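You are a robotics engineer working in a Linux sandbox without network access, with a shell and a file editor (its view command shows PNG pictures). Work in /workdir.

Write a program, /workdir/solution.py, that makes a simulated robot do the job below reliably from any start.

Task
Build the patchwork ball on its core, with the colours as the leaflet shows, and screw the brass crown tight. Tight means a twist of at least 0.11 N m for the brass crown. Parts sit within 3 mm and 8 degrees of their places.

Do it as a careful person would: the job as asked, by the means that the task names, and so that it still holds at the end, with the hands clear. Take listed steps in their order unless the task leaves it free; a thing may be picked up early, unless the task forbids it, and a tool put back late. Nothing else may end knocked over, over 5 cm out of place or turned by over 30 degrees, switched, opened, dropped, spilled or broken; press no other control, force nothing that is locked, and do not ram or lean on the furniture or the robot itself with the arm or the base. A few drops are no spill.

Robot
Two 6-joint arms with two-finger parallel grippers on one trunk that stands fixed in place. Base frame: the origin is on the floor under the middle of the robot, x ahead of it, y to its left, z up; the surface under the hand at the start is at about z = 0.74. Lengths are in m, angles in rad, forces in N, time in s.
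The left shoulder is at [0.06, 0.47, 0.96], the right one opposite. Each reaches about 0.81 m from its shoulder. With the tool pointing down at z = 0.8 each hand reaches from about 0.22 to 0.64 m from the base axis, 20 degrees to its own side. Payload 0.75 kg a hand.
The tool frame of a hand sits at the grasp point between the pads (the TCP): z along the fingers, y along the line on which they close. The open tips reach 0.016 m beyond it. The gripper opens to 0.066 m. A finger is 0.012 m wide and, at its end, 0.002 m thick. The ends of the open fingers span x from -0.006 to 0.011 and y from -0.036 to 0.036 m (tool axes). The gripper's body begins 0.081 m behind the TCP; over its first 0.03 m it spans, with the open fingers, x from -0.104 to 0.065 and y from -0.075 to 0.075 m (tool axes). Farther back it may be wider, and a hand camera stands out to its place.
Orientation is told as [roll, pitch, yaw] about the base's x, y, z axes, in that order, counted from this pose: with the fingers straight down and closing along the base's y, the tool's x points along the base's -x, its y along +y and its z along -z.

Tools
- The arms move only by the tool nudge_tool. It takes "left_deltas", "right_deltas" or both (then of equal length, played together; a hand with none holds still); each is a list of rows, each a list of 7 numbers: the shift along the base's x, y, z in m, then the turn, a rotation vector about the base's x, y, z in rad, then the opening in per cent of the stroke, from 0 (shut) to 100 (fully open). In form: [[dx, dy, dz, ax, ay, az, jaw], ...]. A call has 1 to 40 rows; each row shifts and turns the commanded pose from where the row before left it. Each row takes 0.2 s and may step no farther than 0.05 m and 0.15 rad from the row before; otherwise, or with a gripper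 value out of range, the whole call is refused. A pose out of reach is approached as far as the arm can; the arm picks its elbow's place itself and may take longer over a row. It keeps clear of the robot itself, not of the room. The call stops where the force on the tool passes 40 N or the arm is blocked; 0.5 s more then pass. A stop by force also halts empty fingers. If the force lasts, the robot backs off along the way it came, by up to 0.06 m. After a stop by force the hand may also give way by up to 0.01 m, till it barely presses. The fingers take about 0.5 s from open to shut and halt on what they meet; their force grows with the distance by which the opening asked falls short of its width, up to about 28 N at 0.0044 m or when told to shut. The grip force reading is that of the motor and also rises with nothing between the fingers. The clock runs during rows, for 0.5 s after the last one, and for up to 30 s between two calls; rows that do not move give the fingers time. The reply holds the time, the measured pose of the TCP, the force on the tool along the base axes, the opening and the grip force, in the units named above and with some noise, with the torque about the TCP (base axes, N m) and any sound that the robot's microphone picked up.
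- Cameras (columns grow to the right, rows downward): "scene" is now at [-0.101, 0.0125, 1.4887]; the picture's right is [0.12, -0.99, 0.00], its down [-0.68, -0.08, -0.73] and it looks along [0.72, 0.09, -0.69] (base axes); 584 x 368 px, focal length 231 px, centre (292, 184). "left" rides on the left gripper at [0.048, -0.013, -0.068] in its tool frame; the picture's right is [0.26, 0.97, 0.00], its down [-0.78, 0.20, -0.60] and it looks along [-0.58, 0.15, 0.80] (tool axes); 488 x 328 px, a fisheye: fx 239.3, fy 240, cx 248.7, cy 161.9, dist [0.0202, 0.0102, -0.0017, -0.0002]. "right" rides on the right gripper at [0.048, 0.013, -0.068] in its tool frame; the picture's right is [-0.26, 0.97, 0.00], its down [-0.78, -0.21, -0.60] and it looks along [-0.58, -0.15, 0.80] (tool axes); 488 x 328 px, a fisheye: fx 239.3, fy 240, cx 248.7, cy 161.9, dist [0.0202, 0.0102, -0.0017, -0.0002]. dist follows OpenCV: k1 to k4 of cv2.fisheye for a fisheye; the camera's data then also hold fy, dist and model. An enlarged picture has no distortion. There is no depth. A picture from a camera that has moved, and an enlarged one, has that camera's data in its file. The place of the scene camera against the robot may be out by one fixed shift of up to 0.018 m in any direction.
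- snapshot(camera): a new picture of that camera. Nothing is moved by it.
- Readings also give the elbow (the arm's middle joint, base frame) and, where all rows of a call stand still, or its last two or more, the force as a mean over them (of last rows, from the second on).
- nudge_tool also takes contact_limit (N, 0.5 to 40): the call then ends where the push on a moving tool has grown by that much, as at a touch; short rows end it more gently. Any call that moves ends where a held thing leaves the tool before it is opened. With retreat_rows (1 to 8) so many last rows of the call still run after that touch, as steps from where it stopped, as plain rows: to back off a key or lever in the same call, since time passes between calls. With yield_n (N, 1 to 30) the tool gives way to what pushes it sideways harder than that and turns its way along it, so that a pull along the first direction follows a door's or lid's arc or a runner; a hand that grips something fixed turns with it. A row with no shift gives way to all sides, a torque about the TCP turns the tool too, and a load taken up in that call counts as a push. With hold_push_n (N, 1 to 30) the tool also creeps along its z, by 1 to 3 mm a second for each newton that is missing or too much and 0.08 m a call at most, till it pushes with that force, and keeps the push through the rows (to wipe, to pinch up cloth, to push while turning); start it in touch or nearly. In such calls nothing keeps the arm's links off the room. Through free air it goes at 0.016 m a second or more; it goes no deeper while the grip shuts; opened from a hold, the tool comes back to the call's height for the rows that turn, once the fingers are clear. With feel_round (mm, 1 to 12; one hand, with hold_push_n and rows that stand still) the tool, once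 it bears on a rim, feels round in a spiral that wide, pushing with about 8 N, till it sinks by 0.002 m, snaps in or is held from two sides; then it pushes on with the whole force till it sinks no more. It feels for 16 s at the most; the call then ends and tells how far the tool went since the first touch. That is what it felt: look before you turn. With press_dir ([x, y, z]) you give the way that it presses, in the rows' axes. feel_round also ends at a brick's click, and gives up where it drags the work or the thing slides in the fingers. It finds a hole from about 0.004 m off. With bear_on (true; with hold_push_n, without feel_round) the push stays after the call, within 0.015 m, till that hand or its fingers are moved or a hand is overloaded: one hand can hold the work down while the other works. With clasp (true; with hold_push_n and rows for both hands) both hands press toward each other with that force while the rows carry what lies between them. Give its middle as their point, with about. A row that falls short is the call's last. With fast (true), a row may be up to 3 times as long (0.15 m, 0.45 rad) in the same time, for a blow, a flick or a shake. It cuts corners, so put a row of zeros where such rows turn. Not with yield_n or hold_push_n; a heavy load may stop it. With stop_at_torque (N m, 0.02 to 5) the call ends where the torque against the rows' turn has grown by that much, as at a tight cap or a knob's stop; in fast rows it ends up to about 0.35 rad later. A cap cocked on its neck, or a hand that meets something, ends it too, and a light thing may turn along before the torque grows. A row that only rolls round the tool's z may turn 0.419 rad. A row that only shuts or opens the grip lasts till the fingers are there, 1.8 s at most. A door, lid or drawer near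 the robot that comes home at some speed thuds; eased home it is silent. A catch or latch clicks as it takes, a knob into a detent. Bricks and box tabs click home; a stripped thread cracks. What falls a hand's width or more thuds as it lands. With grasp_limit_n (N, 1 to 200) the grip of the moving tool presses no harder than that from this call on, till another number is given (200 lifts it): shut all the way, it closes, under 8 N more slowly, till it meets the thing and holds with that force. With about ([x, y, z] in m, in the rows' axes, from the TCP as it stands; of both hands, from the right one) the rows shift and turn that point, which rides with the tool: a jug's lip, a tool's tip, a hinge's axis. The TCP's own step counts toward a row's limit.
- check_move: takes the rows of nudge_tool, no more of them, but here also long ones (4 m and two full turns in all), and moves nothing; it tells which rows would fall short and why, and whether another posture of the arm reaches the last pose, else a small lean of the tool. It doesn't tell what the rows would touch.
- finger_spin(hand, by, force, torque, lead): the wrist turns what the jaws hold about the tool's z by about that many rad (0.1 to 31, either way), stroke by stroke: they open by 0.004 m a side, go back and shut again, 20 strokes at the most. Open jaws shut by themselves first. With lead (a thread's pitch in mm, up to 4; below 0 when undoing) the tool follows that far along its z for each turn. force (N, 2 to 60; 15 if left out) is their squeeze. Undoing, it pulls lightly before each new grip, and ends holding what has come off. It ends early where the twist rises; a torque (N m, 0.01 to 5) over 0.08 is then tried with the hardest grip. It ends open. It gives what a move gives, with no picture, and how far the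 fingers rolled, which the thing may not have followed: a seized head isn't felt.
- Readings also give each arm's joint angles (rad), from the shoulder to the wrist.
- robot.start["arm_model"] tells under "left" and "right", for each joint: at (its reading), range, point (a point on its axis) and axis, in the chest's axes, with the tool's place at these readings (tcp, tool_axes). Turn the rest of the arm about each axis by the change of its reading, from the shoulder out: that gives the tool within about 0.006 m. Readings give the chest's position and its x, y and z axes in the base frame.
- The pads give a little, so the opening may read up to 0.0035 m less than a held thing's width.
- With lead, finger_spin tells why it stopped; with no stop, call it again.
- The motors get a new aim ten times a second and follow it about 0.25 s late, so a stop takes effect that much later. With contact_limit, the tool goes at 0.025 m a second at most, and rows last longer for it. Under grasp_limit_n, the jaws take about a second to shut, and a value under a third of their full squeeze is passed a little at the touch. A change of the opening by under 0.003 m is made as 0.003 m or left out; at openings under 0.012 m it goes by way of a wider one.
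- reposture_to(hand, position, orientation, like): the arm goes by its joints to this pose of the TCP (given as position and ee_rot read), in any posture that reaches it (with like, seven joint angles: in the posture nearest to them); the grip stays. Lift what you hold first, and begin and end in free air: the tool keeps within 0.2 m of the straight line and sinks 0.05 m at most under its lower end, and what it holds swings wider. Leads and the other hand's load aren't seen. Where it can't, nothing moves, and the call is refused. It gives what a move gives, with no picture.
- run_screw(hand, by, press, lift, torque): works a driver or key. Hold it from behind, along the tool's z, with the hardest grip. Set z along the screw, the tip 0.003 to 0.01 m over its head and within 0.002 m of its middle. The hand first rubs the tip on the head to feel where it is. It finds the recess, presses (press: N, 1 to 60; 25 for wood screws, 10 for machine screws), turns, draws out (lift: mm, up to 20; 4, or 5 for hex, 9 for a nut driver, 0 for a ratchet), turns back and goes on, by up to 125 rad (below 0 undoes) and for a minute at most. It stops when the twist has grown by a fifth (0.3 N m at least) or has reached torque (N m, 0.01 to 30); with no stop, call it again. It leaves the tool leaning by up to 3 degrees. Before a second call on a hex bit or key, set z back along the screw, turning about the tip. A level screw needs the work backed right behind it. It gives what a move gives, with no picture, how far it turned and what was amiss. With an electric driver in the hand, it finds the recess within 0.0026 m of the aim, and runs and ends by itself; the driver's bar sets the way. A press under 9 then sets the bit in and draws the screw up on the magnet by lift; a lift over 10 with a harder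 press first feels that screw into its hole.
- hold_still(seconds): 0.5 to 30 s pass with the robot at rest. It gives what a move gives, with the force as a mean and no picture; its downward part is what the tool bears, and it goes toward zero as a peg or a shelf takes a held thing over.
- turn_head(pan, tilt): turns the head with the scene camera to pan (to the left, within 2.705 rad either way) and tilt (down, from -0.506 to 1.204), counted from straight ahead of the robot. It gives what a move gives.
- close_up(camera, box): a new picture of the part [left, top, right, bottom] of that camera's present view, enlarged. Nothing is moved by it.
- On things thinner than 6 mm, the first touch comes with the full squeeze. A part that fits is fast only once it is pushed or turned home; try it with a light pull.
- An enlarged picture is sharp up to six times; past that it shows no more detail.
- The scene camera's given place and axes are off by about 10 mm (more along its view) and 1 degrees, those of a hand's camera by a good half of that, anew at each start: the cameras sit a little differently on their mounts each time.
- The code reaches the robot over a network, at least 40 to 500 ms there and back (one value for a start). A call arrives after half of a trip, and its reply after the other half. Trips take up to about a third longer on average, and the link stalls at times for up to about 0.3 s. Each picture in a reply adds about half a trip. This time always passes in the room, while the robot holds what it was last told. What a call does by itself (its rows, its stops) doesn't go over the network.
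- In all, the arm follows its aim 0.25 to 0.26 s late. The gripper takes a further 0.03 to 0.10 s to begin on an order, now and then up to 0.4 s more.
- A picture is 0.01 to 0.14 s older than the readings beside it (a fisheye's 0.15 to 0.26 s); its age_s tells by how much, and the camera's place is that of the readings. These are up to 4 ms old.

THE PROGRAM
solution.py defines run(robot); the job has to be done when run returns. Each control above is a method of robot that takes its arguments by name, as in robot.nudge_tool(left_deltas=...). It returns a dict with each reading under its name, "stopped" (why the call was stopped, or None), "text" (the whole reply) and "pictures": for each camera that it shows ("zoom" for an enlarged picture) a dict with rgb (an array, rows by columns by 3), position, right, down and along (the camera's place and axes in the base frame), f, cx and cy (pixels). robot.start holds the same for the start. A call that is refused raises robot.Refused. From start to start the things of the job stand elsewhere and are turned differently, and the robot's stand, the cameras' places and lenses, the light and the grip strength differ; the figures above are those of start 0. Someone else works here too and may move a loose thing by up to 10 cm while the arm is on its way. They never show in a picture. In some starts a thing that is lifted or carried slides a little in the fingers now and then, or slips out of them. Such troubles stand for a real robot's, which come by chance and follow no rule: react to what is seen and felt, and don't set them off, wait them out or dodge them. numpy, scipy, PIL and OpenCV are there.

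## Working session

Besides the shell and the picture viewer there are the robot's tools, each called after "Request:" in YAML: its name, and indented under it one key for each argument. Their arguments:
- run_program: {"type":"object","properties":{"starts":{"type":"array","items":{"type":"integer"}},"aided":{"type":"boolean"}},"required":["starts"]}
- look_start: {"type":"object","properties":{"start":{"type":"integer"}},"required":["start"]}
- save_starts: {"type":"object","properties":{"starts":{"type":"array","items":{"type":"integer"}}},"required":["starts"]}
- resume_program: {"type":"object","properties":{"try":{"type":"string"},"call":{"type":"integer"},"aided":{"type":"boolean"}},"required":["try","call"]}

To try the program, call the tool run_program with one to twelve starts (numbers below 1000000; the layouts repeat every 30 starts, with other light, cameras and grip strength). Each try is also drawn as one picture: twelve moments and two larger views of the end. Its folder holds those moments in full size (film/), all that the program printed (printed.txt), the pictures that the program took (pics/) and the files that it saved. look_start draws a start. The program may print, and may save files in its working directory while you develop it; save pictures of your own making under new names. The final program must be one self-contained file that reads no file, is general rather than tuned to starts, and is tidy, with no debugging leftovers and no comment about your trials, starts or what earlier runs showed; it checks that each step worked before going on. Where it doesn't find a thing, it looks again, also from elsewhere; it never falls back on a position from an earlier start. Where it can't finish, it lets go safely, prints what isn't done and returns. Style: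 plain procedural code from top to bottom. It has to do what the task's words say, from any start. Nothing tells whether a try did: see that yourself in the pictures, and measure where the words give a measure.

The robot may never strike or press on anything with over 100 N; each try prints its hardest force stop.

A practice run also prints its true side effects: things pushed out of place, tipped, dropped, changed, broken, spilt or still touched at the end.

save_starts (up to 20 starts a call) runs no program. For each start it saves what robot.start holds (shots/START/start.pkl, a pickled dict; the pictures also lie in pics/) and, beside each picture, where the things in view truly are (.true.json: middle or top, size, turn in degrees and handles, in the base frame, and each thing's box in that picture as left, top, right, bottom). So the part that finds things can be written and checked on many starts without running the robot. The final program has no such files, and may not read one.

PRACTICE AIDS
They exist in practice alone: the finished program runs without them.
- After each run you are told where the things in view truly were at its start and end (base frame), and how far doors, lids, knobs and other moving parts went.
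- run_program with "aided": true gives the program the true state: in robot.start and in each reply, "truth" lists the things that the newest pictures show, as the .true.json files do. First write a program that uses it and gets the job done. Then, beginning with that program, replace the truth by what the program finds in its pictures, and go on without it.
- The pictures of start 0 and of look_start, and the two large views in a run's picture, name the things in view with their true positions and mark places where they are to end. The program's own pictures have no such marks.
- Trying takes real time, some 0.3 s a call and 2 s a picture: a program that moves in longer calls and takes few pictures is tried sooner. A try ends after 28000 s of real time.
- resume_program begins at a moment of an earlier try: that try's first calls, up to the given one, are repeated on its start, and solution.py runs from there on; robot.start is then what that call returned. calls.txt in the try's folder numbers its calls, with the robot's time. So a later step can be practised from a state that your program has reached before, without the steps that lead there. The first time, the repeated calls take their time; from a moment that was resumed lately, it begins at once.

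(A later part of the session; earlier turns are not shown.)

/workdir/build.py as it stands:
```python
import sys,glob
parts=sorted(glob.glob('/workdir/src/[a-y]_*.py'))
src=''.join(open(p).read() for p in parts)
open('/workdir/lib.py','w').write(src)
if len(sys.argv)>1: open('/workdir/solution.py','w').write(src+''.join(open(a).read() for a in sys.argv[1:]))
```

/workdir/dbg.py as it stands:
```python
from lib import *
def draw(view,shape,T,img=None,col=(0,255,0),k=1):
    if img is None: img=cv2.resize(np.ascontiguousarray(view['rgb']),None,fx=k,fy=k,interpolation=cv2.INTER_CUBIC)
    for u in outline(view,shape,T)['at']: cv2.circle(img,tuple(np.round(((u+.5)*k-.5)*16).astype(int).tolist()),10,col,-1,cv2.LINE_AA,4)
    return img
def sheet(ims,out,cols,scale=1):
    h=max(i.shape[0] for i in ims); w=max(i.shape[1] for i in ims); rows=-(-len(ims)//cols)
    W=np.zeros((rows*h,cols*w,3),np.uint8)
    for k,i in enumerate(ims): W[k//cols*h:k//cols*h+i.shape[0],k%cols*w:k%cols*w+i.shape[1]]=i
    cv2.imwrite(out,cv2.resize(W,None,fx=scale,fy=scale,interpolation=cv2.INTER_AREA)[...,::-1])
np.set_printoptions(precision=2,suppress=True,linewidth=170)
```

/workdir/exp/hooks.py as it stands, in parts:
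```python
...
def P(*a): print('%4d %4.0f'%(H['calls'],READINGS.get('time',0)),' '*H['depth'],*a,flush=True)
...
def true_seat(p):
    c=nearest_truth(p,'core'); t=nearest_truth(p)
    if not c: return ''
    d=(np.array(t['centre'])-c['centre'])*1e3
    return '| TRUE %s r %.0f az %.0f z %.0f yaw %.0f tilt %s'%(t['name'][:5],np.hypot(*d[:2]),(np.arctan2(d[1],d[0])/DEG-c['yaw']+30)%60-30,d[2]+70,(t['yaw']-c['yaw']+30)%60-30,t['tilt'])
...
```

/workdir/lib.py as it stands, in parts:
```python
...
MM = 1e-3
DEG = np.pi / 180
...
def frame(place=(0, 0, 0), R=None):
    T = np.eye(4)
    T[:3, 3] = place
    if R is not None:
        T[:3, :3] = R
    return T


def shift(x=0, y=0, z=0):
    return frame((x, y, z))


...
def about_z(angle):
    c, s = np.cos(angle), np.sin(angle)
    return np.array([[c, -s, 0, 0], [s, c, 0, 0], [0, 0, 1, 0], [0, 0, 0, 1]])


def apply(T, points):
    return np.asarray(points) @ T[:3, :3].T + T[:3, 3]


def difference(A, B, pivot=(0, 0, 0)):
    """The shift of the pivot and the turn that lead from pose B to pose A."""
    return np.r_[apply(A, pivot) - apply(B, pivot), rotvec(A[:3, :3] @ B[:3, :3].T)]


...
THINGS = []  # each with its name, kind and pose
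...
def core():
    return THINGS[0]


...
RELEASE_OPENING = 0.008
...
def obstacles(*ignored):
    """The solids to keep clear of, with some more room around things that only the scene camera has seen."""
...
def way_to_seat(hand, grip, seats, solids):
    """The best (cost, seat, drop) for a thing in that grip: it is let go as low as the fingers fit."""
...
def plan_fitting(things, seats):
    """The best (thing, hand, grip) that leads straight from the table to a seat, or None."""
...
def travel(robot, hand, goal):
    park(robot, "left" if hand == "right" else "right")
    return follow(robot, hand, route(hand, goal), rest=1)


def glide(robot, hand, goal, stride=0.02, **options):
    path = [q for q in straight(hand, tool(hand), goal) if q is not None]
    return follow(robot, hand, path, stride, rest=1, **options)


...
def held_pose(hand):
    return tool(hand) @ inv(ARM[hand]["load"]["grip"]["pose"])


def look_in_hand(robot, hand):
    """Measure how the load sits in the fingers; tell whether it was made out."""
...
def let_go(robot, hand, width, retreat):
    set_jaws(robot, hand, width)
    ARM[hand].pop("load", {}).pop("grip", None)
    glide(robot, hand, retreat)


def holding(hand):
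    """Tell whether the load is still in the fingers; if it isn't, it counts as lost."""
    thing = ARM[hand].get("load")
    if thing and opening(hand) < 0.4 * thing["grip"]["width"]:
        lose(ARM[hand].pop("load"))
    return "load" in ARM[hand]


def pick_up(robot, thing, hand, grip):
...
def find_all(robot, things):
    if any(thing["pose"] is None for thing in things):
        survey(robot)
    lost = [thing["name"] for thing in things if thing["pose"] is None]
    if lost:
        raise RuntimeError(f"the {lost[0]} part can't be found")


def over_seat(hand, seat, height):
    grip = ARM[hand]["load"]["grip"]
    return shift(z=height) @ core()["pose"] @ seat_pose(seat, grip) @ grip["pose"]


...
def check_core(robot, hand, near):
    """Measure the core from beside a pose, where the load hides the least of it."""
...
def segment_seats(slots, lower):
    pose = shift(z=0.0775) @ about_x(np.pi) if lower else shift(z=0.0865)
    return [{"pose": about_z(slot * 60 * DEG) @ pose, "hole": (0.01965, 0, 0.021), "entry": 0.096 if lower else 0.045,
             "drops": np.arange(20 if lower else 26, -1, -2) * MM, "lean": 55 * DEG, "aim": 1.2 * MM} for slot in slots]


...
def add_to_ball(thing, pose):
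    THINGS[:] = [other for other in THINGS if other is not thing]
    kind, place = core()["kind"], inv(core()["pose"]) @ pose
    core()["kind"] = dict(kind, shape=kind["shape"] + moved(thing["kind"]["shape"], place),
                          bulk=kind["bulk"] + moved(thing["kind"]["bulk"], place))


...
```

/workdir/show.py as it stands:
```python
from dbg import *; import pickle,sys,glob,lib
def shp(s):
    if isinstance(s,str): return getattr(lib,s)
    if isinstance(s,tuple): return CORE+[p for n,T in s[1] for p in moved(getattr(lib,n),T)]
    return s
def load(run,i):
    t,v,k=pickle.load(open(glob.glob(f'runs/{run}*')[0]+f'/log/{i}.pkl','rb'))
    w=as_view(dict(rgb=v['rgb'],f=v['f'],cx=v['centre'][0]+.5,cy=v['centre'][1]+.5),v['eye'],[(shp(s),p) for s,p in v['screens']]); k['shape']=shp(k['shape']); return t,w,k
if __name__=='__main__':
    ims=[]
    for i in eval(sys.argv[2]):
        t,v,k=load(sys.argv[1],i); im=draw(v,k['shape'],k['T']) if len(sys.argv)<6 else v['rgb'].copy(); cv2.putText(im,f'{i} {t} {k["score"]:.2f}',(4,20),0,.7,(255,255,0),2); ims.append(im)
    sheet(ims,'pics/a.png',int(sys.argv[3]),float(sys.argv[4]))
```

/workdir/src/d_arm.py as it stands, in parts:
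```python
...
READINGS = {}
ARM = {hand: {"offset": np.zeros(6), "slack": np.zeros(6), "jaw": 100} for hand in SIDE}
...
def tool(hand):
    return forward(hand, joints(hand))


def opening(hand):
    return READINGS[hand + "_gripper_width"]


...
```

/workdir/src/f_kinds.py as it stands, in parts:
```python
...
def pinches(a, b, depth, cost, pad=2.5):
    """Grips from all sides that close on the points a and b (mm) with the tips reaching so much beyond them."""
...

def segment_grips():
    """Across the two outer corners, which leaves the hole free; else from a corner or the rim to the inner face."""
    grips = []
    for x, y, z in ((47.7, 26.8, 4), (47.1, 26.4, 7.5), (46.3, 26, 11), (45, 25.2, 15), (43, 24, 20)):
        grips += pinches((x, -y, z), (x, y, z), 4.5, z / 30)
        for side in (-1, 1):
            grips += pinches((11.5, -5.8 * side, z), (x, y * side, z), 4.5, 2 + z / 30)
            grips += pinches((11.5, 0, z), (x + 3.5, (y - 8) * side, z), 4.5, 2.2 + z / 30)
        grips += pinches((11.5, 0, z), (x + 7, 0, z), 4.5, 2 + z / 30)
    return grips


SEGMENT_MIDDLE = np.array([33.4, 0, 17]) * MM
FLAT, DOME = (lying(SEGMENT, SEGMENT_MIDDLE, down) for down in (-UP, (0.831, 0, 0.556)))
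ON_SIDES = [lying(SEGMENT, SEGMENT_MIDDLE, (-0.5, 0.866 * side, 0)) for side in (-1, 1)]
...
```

```bash
cd /workdir; python3 - <<'E'
p='src/f_kinds.py'; s=open(p).read()
a=s.index('def segment_grips'); b=s.index('SEGMENT_MIDDLE =')
s=s[:a]+'''def segment_grips():
    """The firmest grip is from a side face to the opposite corner; others serve to move a segment about."""
    grips = []
    for x, y, z in ((47.7, 26.8, 4), (47.1, 26.4, 7.5), (46.3, 26, 11), (45, 25.2, 15), (43, 24, 20), (40.7, 22.7, 25)):
        grips += pinches((x, -y, z), (x, y, z), 4.5, 1.5 + z / 30)
        grips += pinches((11.5, 0, z), (x + 7, 0, z), 4.5, 2 + z / 30)
        for side in (-1, 1):
            corner, normal = np.array([x, -side * y, z]), np.array([-0.5, side * 0.866, 0])
            grips += pinches(corner - (0.67 + corner @ normal) * normal, corner, 4.5, z / 30)
            grips += pinches((11.5, -5.8 * side, z), (x, y * side, z), 4.5, 2 + z / 30)
    return grips


'''+s[b:]
open(p,'w').write(s)
E
cat > exp/x2.py <<'E'
RESUME='/workdir/runs/019_start29/state1.pkl'
def mouth(h,seat): return difference(held_pose(h),core()['pose']@seat['pose'],(.01965,0,.042))[:3]-[0,0,.09165]
def experiment(robot):
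    O=[(0,0),(2,0),(0,2),(-2,0),(0,-2),(3.5,0),(0,3.5),(-3.5,0),(0,-3.5),(0,0.01)]
    for name,slot,offs in (('red',0,O),('red',3,O)):
        seats=segment_seats((slot,),True); seat=seats[0]; R=(core()['pose']@about_z(slot*60*DEG))[:3,:3]; seat['drops']=np.arange(62,-1,-2)*MM
        while True:
            things=[t for t in THINGS if t['name']==name]; find_all(robot,things); things=[t for t in things if t['pose'][2,2]<0]
            plan=plan_fitting(things,seats)
            if pick_up(robot,*plan): break
        h=plan[1]; check_core(robot,h,over_seat(h,seat,seat['entry']+.025))
        for dr,dt in offs:
            off=frame(R@[dr*MM,dt*MM,0]); H['quiet']=(dr,dt)!=(0,0)
            travel(robot,h,off@over_seat(h,seat,seat['entry']+.02))
            if not holding(h): return
            look_in_hand(robot,h); g=ARM[h]['load']['grip']['pose']
            glide(robot,h,off@over_seat(h,seat,.098),.006); log=[mouth(h,seat)]
            glide(robot,h,off@over_seat(h,seat,.080),.004); log+=[mouth(h,seat)]
            look_in_hand(robot,h); g2=ARM[h]['load']['grip']['pose']
            P('OFF',dr,dt,*['%.1f,%.1f|%.0f'%tuple((m-off[:3,3])@R*1e3) for m in log],'->',mouth(h,seat)@R*1e3,'swing',(difference(inv(g2),inv(g))[3:]/DEG),READINGS[h+'_wrist_force'][2],opening(h))
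            if (dr,dt)!=offs[-1]: glide(robot,h,shift(z=.02)@tool(h),.006)
        if mouth(h,seat)[2]>-.004: return
        _,_,drop=way_to_seat(h,ARM[h]['load']['grip'],[seat],obstacles()); H['quiet']=0
        for hh in (.064,drop):
            ok=glide(robot,h,over_seat(h,seat,hh),.005); look_in_hand(robot,h); P('down',hh,ok,mouth(h,seat)*1e3,READINGS[h+'_wrist_force'])
        thing=ARM[h]['load']; P('RELEASE')
        let_go(robot,h,opening(h)+RELEASE_OPENING,shift(z=.06)@tool(h))
        add_to_ball(thing,core()['pose']@seat['pose']); P(true_seat(apply(core()['pose']@seat['pose'],SEGMENT_MIDDLE)))
E
python3 build.py exp/hooks.py exp/x2.py
```

```text
(no output)
```

Request:
resume_program:
  try: "019_start29"
  call: 63
  aided: true

```text
start 29: the program ran to its end; ended at 240 s after 68 calls; force stops 0; side effects: ball red1 is still touched; ball red1 does not stay where it was left; picture: runs/025_start29/film.png
truly, at the start (base frame, m): ball core stand middle [0.432, 0.063, 0.81], turned -138.0 degrees; red ball segment middle [0.384, 0.304, 0.773], turned -166.0 degrees; blue ball segment middle [0.491, 0.249, 0.773], turned -166.0 degrees; cream ball segment middle [0.364, 0.382, 0.773], turned -166.0 degrees; red ball segment middle [0.451, 0.404, 0.773], turned -166.0 degrees; blue ball segment middle [0.471, 0.327, 0.773], turned -166.0 degrees; cream ball segment middle [0.404, 0.227, 0.773], turned -166.0 degrees; blue ball segment middle [0.64, -0.045, 0.761], turned 1.0 degrees; cream ball segment middle [0.547, -0.137, 0.761], turned -5.0 degrees; red ball segment middle [0.422, -0.069, 0.761], turned 13.0 degrees; blue ball segment middle [0.594, -0.262, 0.761], turned -45.0 degrees; cream ball segment middle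 [0.534, -0.431, 0.761], turned 104.0 degrees; red ball segment middle [0.47, -0.211, 0.761], turned -95.0 degrees; gold braid ring middle [0.665, -0.15, 0.768], turned -90.0 degrees; brass crown middle [0.594, 0.04, 0.756], turned -95.0 degrees; segment peg board middle [0.441, 0.319, 0.757], turned -76.0 degrees
truly, at the end (base frame, m): ball core stand middle [0.314, 0.006, 0.81], turned -141.0 degrees; red ball segment middle [0.384, 0.304, 0.773], turned -165.0 degrees; blue ball segment middle [0.491, 0.25, 0.773], turned -165.0 degrees; cream ball segment middle [0.364, 0.382, 0.773], turned -165.0 degrees; red ball segment middle [0.339, 0.024, 0.886], turned 38.0 degrees; blue ball segment middle [0.471, 0.327, 0.773], turned -165.0 degrees; cream ball segment middle [0.404, 0.227, 0.773], turned -165.0 degrees; blue ball segment middle [0.64, -0.045, 0.761], turned 1.0 degrees; cream ball segment middle [0.547, -0.137, 0.761], turned -5.0 degrees; red ball segment middle [0.422, -0.069, 0.761], turned 13.0 degrees; blue ball segment middle [0.594, -0.262, 0.761], turned -45.0 degrees; cream ball segment middle [0.534, -0.431, 0.761], turned 104.0 degrees; red ball segment middle [0.47, -0.211, 0.761], turned -95.0 degrees; gold braid ring middle [0.665, -0.15, 0.768], turned -90.0 degrees; brass crown middle [0.594, 0.04, 0.756], turned -95.0 degrees; segment peg board middle [0.441, 0.319, 0.757], turned -75.0 degrees
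  63  147  TAKE red left at [447.4 402.7 779.2] lean 16 cost 0.1 q [-0.3  0.3  2.1  0.4  0.6  1.7]
  65  151   #0 look_at n3 0.68 [2.5 0.2 0.3] [ 0.   0.1 -0.1]
  67  154   settle [ 0.  -0.7 -1.2] 0 [ 0.  -0.7 -1.2] 0.2
  68  156  grip True w 45.6/46.4
  70  158  #1 look_in_hand n1 0.66 [ 1.1 -0.3 -0.8] [ 0.   0.2 -0.2]
  72  165  #2 check_core n1 0.69 [-0.5 -1.4  0.3] [ 0.1 -0.1  0. ]
  74  168  #3 look_in_hand n1 0.67 [-0.  -0.1 -0. ] [ 0.4 -0.1  0.2]
  77  171  #4 look_in_hand n1 0.67 [0.1 0.1 0. ] [-0.3  0.2 -0.1]
  77  171  OFF 0 0 -1.4,-0.3|9 0.6,0.1|-12 -> [  0.4   0.2 -12. ] swing [-0.3  0.2 -0.1] 3.6 0.0456
  83  179  OFF 2 0 -0.4,-0.9|10 -0.6,-0.4|-10 -> [ 1.2 -0.3 -9.9] swing [-0.2  0.1 -0.1] 3.4 0.0456
  89  187  OFF 0 2 0.3,-1.1|11 0.2,-1.3|-10 -> [  0.1   0.7 -10. ] swing [-0.   0.1  0. ] 3.3 0.0456
  95  195  OFF -2 0 -1.7,-0.3|11 0.4,-1.7|0 -> [-3.3 -1.5  1.6] swing [-1.4  2.5  0.4] 17.2 0.0457
 101  203  OFF 0 -2 0.4,0.1|9 -2.1,-2.6|1 -> [-1.3 -3.8  1. ] swing [-0.3 -1.7 -0.2] 14.8 0.0457
 107  210  OFF 3.5 0 -0.4,2.5|6 -0.9,0.6|-6 -> [ 2.5  0.7 -6.2] swing [-0.2  0.  -0.2] 4.6 0.0457
 113  218  OFF 0 3.5 -0.7,1.2|8 -1.7,-1.1|1 -> [-1.4  2.6  0.9] swing [ 0.1 -0.5  0. ] 15.0 0.0457
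 119  225  OFF -3.5 0 -1.0,-0.8|11 -0.8,-1.9|2 -> [-4.4 -1.9  2. ] swing [ 0.   0.1 -0. ] 14.9 0.0457
 125  233  OFF 0 -3.5 -0.3,-0.6|8 -0.9,-2.7|1 -> [-0.  -5.4  0.7] swing [-0.3 -1.9 -0.3] 16.0 0.0457
 131  240  OFF 0 0.01 0.4,0.3|10 0.1,-1.4|-1 -> [ 1.1 -0.5 -1.4] swing [-0.3 -2.1 -0.3] 15.3 0.0459
 131  240  END
```

```bash
cd /workdir; cut -c11-200 runs/025_start29/printed.txt | sed -n 1,30p
```

```text
 TAKE red left at [447.4 402.7 779.2] lean 16 cost 0.1 q [-0.3  0.3  2.1  0.4  0.6  1.7]
  #0 look_at n3 0.68 [2.5 0.2 0.3] [ 0.   0.1 -0.1]
  settle [ 0.  -0.7 -1.2] 0 [ 0.  -0.7 -1.2] 0.2
 grip True w 45.6/46.4
 #1 look_in_hand n1 0.66 [ 1.1 -0.3 -0.8] [ 0.   0.2 -0.2]
 #2 check_core n1 0.69 [-0.5 -1.4  0.3] [ 0.1 -0.1  0. ]
 #3 look_in_hand n1 0.67 [-0.  -0.1 -0. ] [ 0.4 -0.1  0.2]
 #4 look_in_hand n1 0.67 [0.1 0.1 0. ] [-0.3  0.2 -0.1]
 OFF 0 0 -1.4,-0.3|9 0.6,0.1|-12 -> [  0.4   0.2 -12. ] swing [-0.3  0.2 -0.1] 3.6 0.0456
 OFF 2 0 -0.4,-0.9|10 -0.6,-0.4|-10 -> [ 1.2 -0.3 -9.9] swing [-0.2  0.1 -0.1] 3.4 0.0456
 OFF 0 2 0.3,-1.1|11 0.2,-1.3|-10 -> [  0.1   0.7 -10. ] swing [-0.   0.1  0. ] 3.3 0.0456
 OFF -2 0 -1.7,-0.3|11 0.4,-1.7|0 -> [-3.3 -1.5  1.6] swing [-1.4  2.5  0.4] 17.2 0.0457
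 OFF 0 -2 0.4,0.1|9 -2.1,-2.6|1 -> [-1.3 -3.8  1. ] swing [-0.3 -1.7 -0.2] 14.8 0.0457
 OFF 3.5 0 -0.4,2.5|6 -0.9,0.6|-6 -> [ 2.5  0.7 -6.2] swing [-0.2  0.  -0.2] 4.6 0.0457
 OFF 0 3.5 -0.7,1.2|8 -1.7,-1.1|1 -> [-1.4  2.6  0.9] swing [ 0.1 -0.5  0. ] 15.0 0.0457
 OFF -3.5 0 -1.0,-0.8|11 -0.8,-1.9|2 -> [-4.4 -1.9  2. ] swing [ 0.   0.1 -0. ] 14.9 0.0457
 OFF 0 -3.5 -0.3,-0.6|8 -0.9,-2.7|1 -> [-0.  -5.4  0.7] swing [-0.3 -1.9 -0.3] 16.0 0.0457
 OFF 0 0.01 0.4,0.3|10 0.1,-1.4|-1 -> [ 1.1 -0.5 -1.4] swing [-0.3 -2.1 -0.3] 15.3 0.0459
 END
```

```bash
cd /workdir; grep -n "left the tool\|heard" runs/0{18,19,2}*/printed.txt | cut -c1-150; grep -v "~~" runs/019_start0/printed.txt | sed -n 91,125p | cut -c1-140
```

```text
runs/019_start0/printed.txt:103: 151  301   !! nudge_tool [('stopped', 'stopped in row 11 (left hand): the held thing left the tool; the commanded pos
runs/019_start0/printed.txt:130: 183  357   !! nudge_tool [('stopped', 'stopped in row 11 (left hand): the held thing left the tool; the commanded pos
runs/019_start29/printed.txt:112: 156  286  !! nudge_tool [('stopped', 'stopped in row 8 (left hand): the held thing left the tool; the commanded pose
runs/023_start29/printed.txt:22: 138  304  !! nudge_tool [('heard', 'thud')]
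runs/023_start29/printed.txt:45: 213  460  !! nudge_tool [('heard', 'thud')]
 150  301   seat miss [ 0.7  1.4 83.4] [2.2 2.6 0.1] F [-3.9, 6.7, 0.8] w 52.4
 151  301   !! nudge_tool [('stopped', 'stopped in row 11 (left hand): the held thing left the tool; the commanded pose is now the measured 
 152  305   #45 look_in_hand n1 0.28 [ 4.6 -6.6  0.6] [-0.8 -0.9 -0.9]
 152  305   #46 look_in_hand n22 0.29 [  4.4 -11.3   1.9] [ 1.8  9.1 -1.6]
 152  305  threaded None
 152  305  SET DOWN
 154  316   settle [-0.3 -1.  -0.1] 0 [-0.3 -1.  -0.1] 0.3
 157  319   #47 look_at n3 0.33 [-28.9  -3.7  -2.3] [ 1.8  0.9 -6.5]
 157  319   #48 any_way_up n36 0.34 [-28.7   1.1  -0.4] [   1.1   -0.  -117.2]
 157  319   #49 any_way_up n36 0.21 [ 41.  -23.3   0.5] [  0.3  -0.1 -82.7]
 157  319   #50 any_way_up n36 0.39 [-27.3  -1.4  -2.9] [  -3.3    0.2 -178.5]
 157  319   #51 any_way_up n36 0.35 [-26.5   2.3   0.3] [  0.   -0.4 -42.7]
 157  319   #52 any_way_up n36 0.38 [-30.5   1.1  -0.3] [  -0.8    0.3 -167.6]
 165  325  found [('red', [286, 183])]
 165  325  TAKE red left at [286.1 183.3 754. ] lean 5 cost 0.1 q [-1.   0.4  2.1  0.2  0.6 -1.1]
 167  333   #53 look_at n3 0.67 [-0.5 -1.4  1.4] [1.9 0.3 0.5]
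 170  338   settle [-1.4  0.8 -0.6] 1 [-0.8 -0.4  0.5] 0.2
 171  340  grip True w 52.4/53.6
 173  342  #54 look_in_hand n1 0.69 [0.9 0.3 0.1] [-1.1  1.4 -0.1]
 173  342  THREAD
 175  349   #55 check_core n1 0.65 [-0.5  0.8 -0.1] [-0.2 -0.1  1. ]
 177  351   #56 look_in_hand n1 0.68 [-0. -0.  0.] [0.3 0.6 0.1]
 180  355   settle [-0.9 -0.9 -0.9] 2 [-0.3 -0.9 -0.6] 0.4
 182  357   #57 look_in_hand n1 0.67 [ 0.  -0.1 -0.8] [ 0.6 -1.7  0.5]
 182  357   seat miss [ 1.2 -0.2 83.9] [0.8 1.2 0.2] F [2.7, -1.4, 4.5] w 52.4
 183  357   !! nudge_tool [('stopped', 'stopped in row 11 (left hand): the held thing left the tool; the commanded pose is now the measured 
 184  361   #58 look_in_hand n1 0.35 [-1.5 -3.5 -2.3] [-4.1 -1.3  4.4]
 184  361   #59 look_in_hand n22 0.35 [ 0.5 -2.9 -8.3] [ -3.  -10.2   3.8]
 184  361  threaded None
 184  361  SET DOWN
 187  373   settle [-0.3  1.3 -0.8] 0 [-0.3  1.3 -0.8] 0.3
 190  377   #60 look_at n3 0.58 [-29.7  -1.1  -1.3] [ 2.3  0.9 -3.3]
 190  377  TAKE red left at [282.6 185.5 755.6] lean 2 cost 0.1 q [-1.   0.4  2.1  0.   0.7 -0.9]
 192  379   #61 look_at n3 0.62 [ 0.1 -0.1 -0.1] [2.  0.4 0.2]
 196  384   settle [ 1.2  1.  -0.7] 2 [-0.8  0.6 -0.2] 0.5
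```

```bash
cd /workdir; python3 show.py 019_start29 "[34,51,114,128,130,136,140,110,107]" 3 .75
```

```text
(no output)
```

View /workdir/pics/a.png

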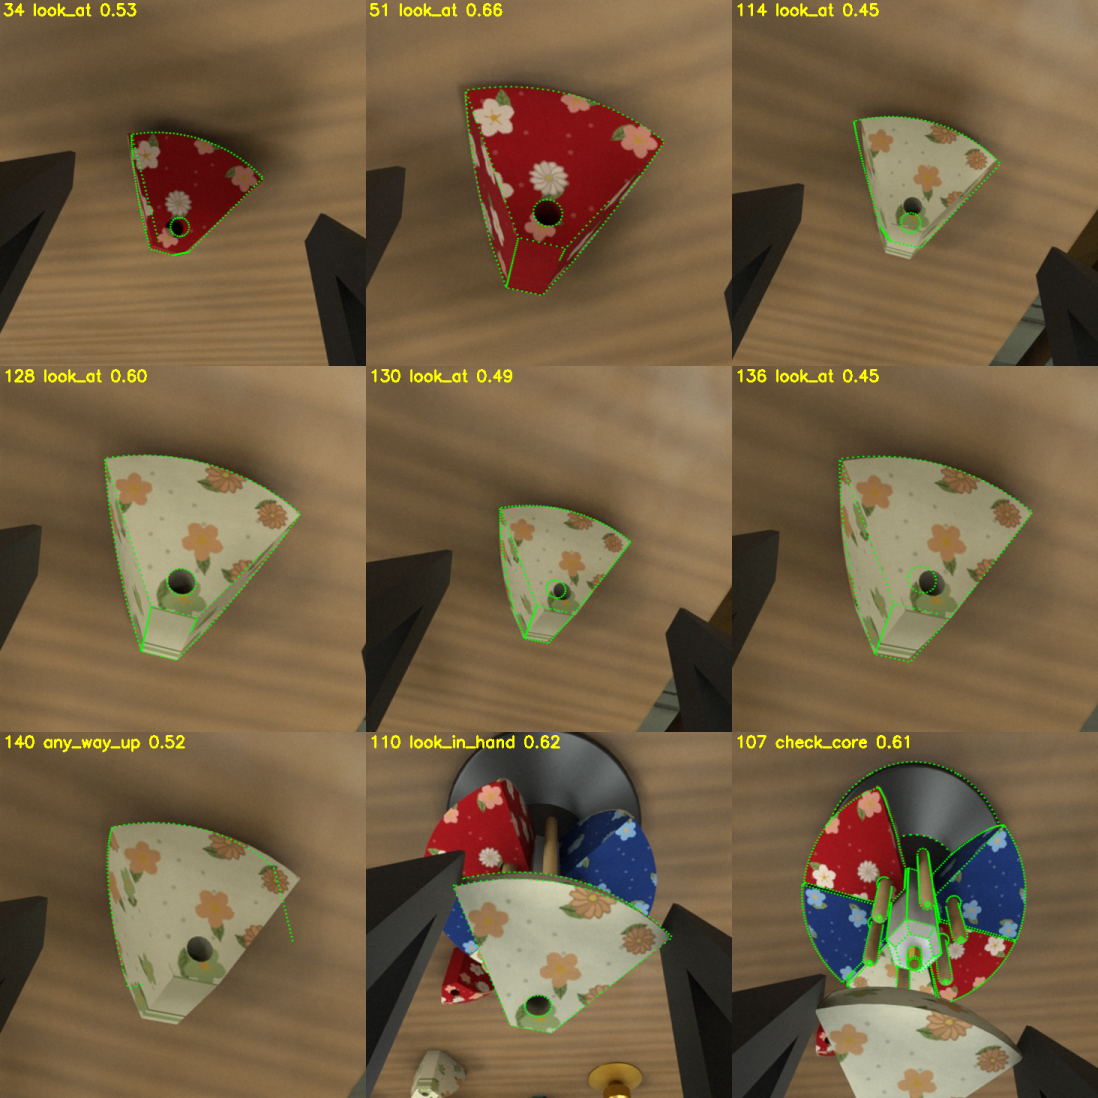

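```bash
cd /workdir; ls; ls src exp; wc -l src/*; cat build.py; cat src/a_geometry.py src/b_models.py
```

```text
__pycache__
build.py
c1.py
c29.txt
cal10.pkl
cal29.pkl
coreviews.pkl
coreviews2.pkl
dbg.py
exp
g1.py
g2.py
g3.py
g4.py
g5.py
g6.py
g7.py
g8.py
geo_opt.py
geo_seg.py
k1.py
k2.py
lay.py
lib.py
m0.txt
m1.txt
mock.py
mont.py
pics
runs
s1.py
s2.py
s3.py
s4.py
s5.py
s6.py
segviews.pkl
shots
show.py
solution.py
src
st10.pkl
start0
truth.py
vis.py
xlib.py
exp:
common.py
e1.py
e2.py
e3.py
e4.py
e5.py
hooks.py
x1.py
x2.py

src:
a_geometry.py
b_models.py
c_vision.py
d_arm.py
e_eyes.py
f_kinds.py
g_finding.py
h_planning.py
i_looking.py
j_handling.py
k_job.py
   73 src/a_geometry.py
   92 src/b_models.py
  209 src/c_vision.py
  117 src/d_arm.py
   65 src/e_eyes.py
   63 src/f_kinds.py
  130 src/g_finding.py
  256 src/h_planning.py
  155 src/i_looking.py
  205 src/j_handling.py
  140 src/k_job.py
 1505 total
import sys,glob
parts=sorted(glob.glob('/workdir/src/[a-y]_*.py'))
src=''.join(open(p).read() for p in parts)
open('/workdir/lib.py','w').write(src)
if len(sys.argv)>1: open('/workdir/solution.py','w').write(src+''.join(open(a).read() for a in sys.argv[1:]))
import cv2
import numpy as np
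from numpy.linalg import inv, norm
from scipy.ndimage import gaussian_filter
from scipy.optimize import least_squares
from scipy.sparse import csr_matrix
from scipy.sparse.csgraph import dijkstra
from scipy.spatial import ConvexHull
from scipy.spatial.transform import Rotation

MM = 1e-3
DEG = np.pi / 180
TABLE = 0.74
UP = np.array([0.0, 0.0, 1.0])


# ---------------------------------------------------------------- frames

def turn(vector):
    return cv2.Rodrigues(np.array(vector, float))[0]


def rotvec(R):
    return Rotation.from_matrix(R).as_rotvec()


def frame(place=(0, 0, 0), R=None):
    T = np.eye(4)
    T[:3, 3] = place
    if R is not None:
        T[:3, :3] = R
    return T


def shift(x=0, y=0, z=0):
    return frame((x, y, z))


def about_x(angle):
    c, s = np.cos(angle), np.sin(angle)
    return np.array([[1, 0, 0, 0], [0, c, -s, 0], [0, s, c, 0], [0, 0, 0, 1]])


def about_y(angle):
    c, s = np.cos(angle), np.sin(angle)
    return np.array([[c, 0, s, 0], [0, 1, 0, 0], [-s, 0, c, 0], [0, 0, 0, 1]])


def about_z(angle):
    c, s = np.cos(angle), np.sin(angle)
    return np.array([[c, -s, 0, 0], [s, c, 0, 0], [0, 0, 1, 0], [0, 0, 0, 1]])


def apply(T, points):
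    return np.asarray(points) @ T[:3, :3].T + T[:3, 3]


def difference(A, B, pivot=(0, 0, 0)):
    """The shift of the pivot and the turn that lead from pose B to pose A."""
    return np.r_[apply(A, pivot) - apply(B, pivot), rotvec(A[:3, :3] @ B[:3, :3].T)]


def displaced(T, step, pivot=(0, 0, 0)):
    centre, R = apply(T, pivot), turn(step[3:])
    return frame(centre + step[:3] - R @ centre, R) @ T


def heading(T):
    return np.arctan2(T[1, 0], T[0, 0])


def wrap(angle):
    return (angle + np.pi) % (2 * np.pi) - np.pi


# ---------------------------------------------------------------- shapes (sizes in mm, as convex solids)

def circle(radius, z, count, at=(0, 0), phase=0):
    angles = phase + np.arange(count) * 2 * np.pi / count
    return np.c_[at[0] + radius * np.cos(angles), at[1] + radius * np.sin(angles), np.full(count, z)]


def lathe(profile, count, at=(0, 0), phase=0):
    return np.vstack([circle(radius, z, count, at, phase) for radius, z in profile])


def solid(corners, spacing=1.5, crease=20):
    """A convex solid with its edges sampled as rows of place, direction, two face normals and sharpness."""
    corners = np.array(corners) * MM
    hull = ConvexHull(corners)
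    edges = []
    for i, (triangle, neighbours) in enumerate(zip(hull.simplices, hull.neighbors)):
        for k, j in enumerate(neighbours):
            first, second = hull.equations[i, :3], hull.equations[j, :3]
            if j < i or first @ second > 0.99999:
                continue
            a, b = corners[np.delete(triangle, k)]
            count = max(1, round(norm(b - a) / spacing / MM))
            edges += [np.r_[a + t * (b - a), (b - a) / norm(b - a), first, second, first @ second < np.cos(crease * DEG)]
                      for t in (np.arange(count) + 0.5) / count]
    middle = corners.mean(0)
    return {"edges": np.array(edges), "planes": np.unique(hull.equations.round(6), axis=0), "corners": corners,
            "middle": middle, "radius": norm(corners - middle, axis=1).max()}


def hole_rim(radius, z, facing, at=(0, 0), count=24):
    normals = np.tile([0, 0, facing], (count, 1))
    along = circle(1, 0, count, phase=np.pi / 2)
    return {"edges": np.c_[circle(radius, z, count, at) * MM, along, normals, normals, np.ones(count)], "planes": None}


def block(x, y, z):
    return solid([(a, b, c) for a in x for b in y for c in z], 1000)


def moved(shape, T):
    """The same shape, told in another frame."""
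    parts = []
    for part in shape:
        edges = part["edges"].copy()
        edges[:, :3] = apply(T, edges[:, :3])
        edges[:, 3:12] = (edges[:, 3:12].reshape(-1, 3) @ T[:3, :3].T).reshape(-1, 9)
        parts.append(dict(part, edges=edges))
        if part["planes"] is not None:
            parts[-1].update(planes=part["planes"] @ inv(T), corners=apply(T, part["corners"]), middle=apply(T, part["middle"]))
    return parts


def segment_shape():
    """x points outward from the core's axis, z from the flat face to the pole."""
    corners = [[11.45, side * 5.85, z] for side in (-1, 1) for z in (0, 42)]
    for z in np.linspace(0, 42, 11):
        radius = np.sqrt(56.73 ** 2 - (z + 6.1) ** 2)
        half = 30 * DEG - np.arcsin(1.3 / radius)
        corners += [[radius * np.cos(a) - 1.25, radius * np.sin(a), z] for a in np.linspace(-half, half, 11)]
    return [solid(corners), hole_rim(3.6, 42, 1, (19.65, 0)), hole_rim(3.6, 0, -1, (19.65, 0))]


def core_shape():
    """Foot, seat, hexagonal post, screw and six dowels, the first of them along x."""
    corner = 1 / np.cos(30 * DEG)
    post = [(10.55 * corner, 35.5), (10.55 * corner, 122.1), (7.05 * corner, 128.1)]
    return [solid(lathe([(60, 0), (60, 6.7)], 72), 3),
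            solid(lathe([(28.75, 35), (28.75, 35.5)], 48), 3),
            solid(lathe(post, 6, phase=30 * DEG)),
            solid(lathe([(2.9, 128.1), (2.9, 138.9), (2.3, 139.5)], 16), crease=30),
            *[solid(lathe([(3.1, 35.5), (3.1, 124), (1.05, 127.15)], 12, at), 2.5, 50) for at in circle(19.65, 0, 6)]]


def finger_shapes(width):
    """Both fingers in the tool frame; only the edges near the tips are kept."""
    fingers = []
    for side in (-1, 1):
        tip = [[x, side * (width / MM / 2 + y), 16] for x in (-2.4, 7.4) for y in (0, 2.05)]
        root = [[x, side * (width / MM / 2 + y), -45] for x in (-25, 19.5) for y in (6.5, 30.1)]
        finger = solid(tip + root, crease=120)
        finger["edges"] = finger["edges"][finger["edges"][:, 2] > -0.022]
        fingers.append(finger)
    return fingers


SEGMENT = segment_shape()
CORE = core_shape()
RING = [solid(lathe([(55.2, 0), (56.5, 1), (56.5, 8), (55.2, 9)], 72), 3, 60), hole_rim(23.25, 9, 1, count=48)]
CROWN = [solid(lathe([(28.5, 0), (28.5, 2), (7.3, 7)], 48), 2, 45), solid(lathe([(14, 16), (14, 28), (9, 32)], 12), crease=35)]
```

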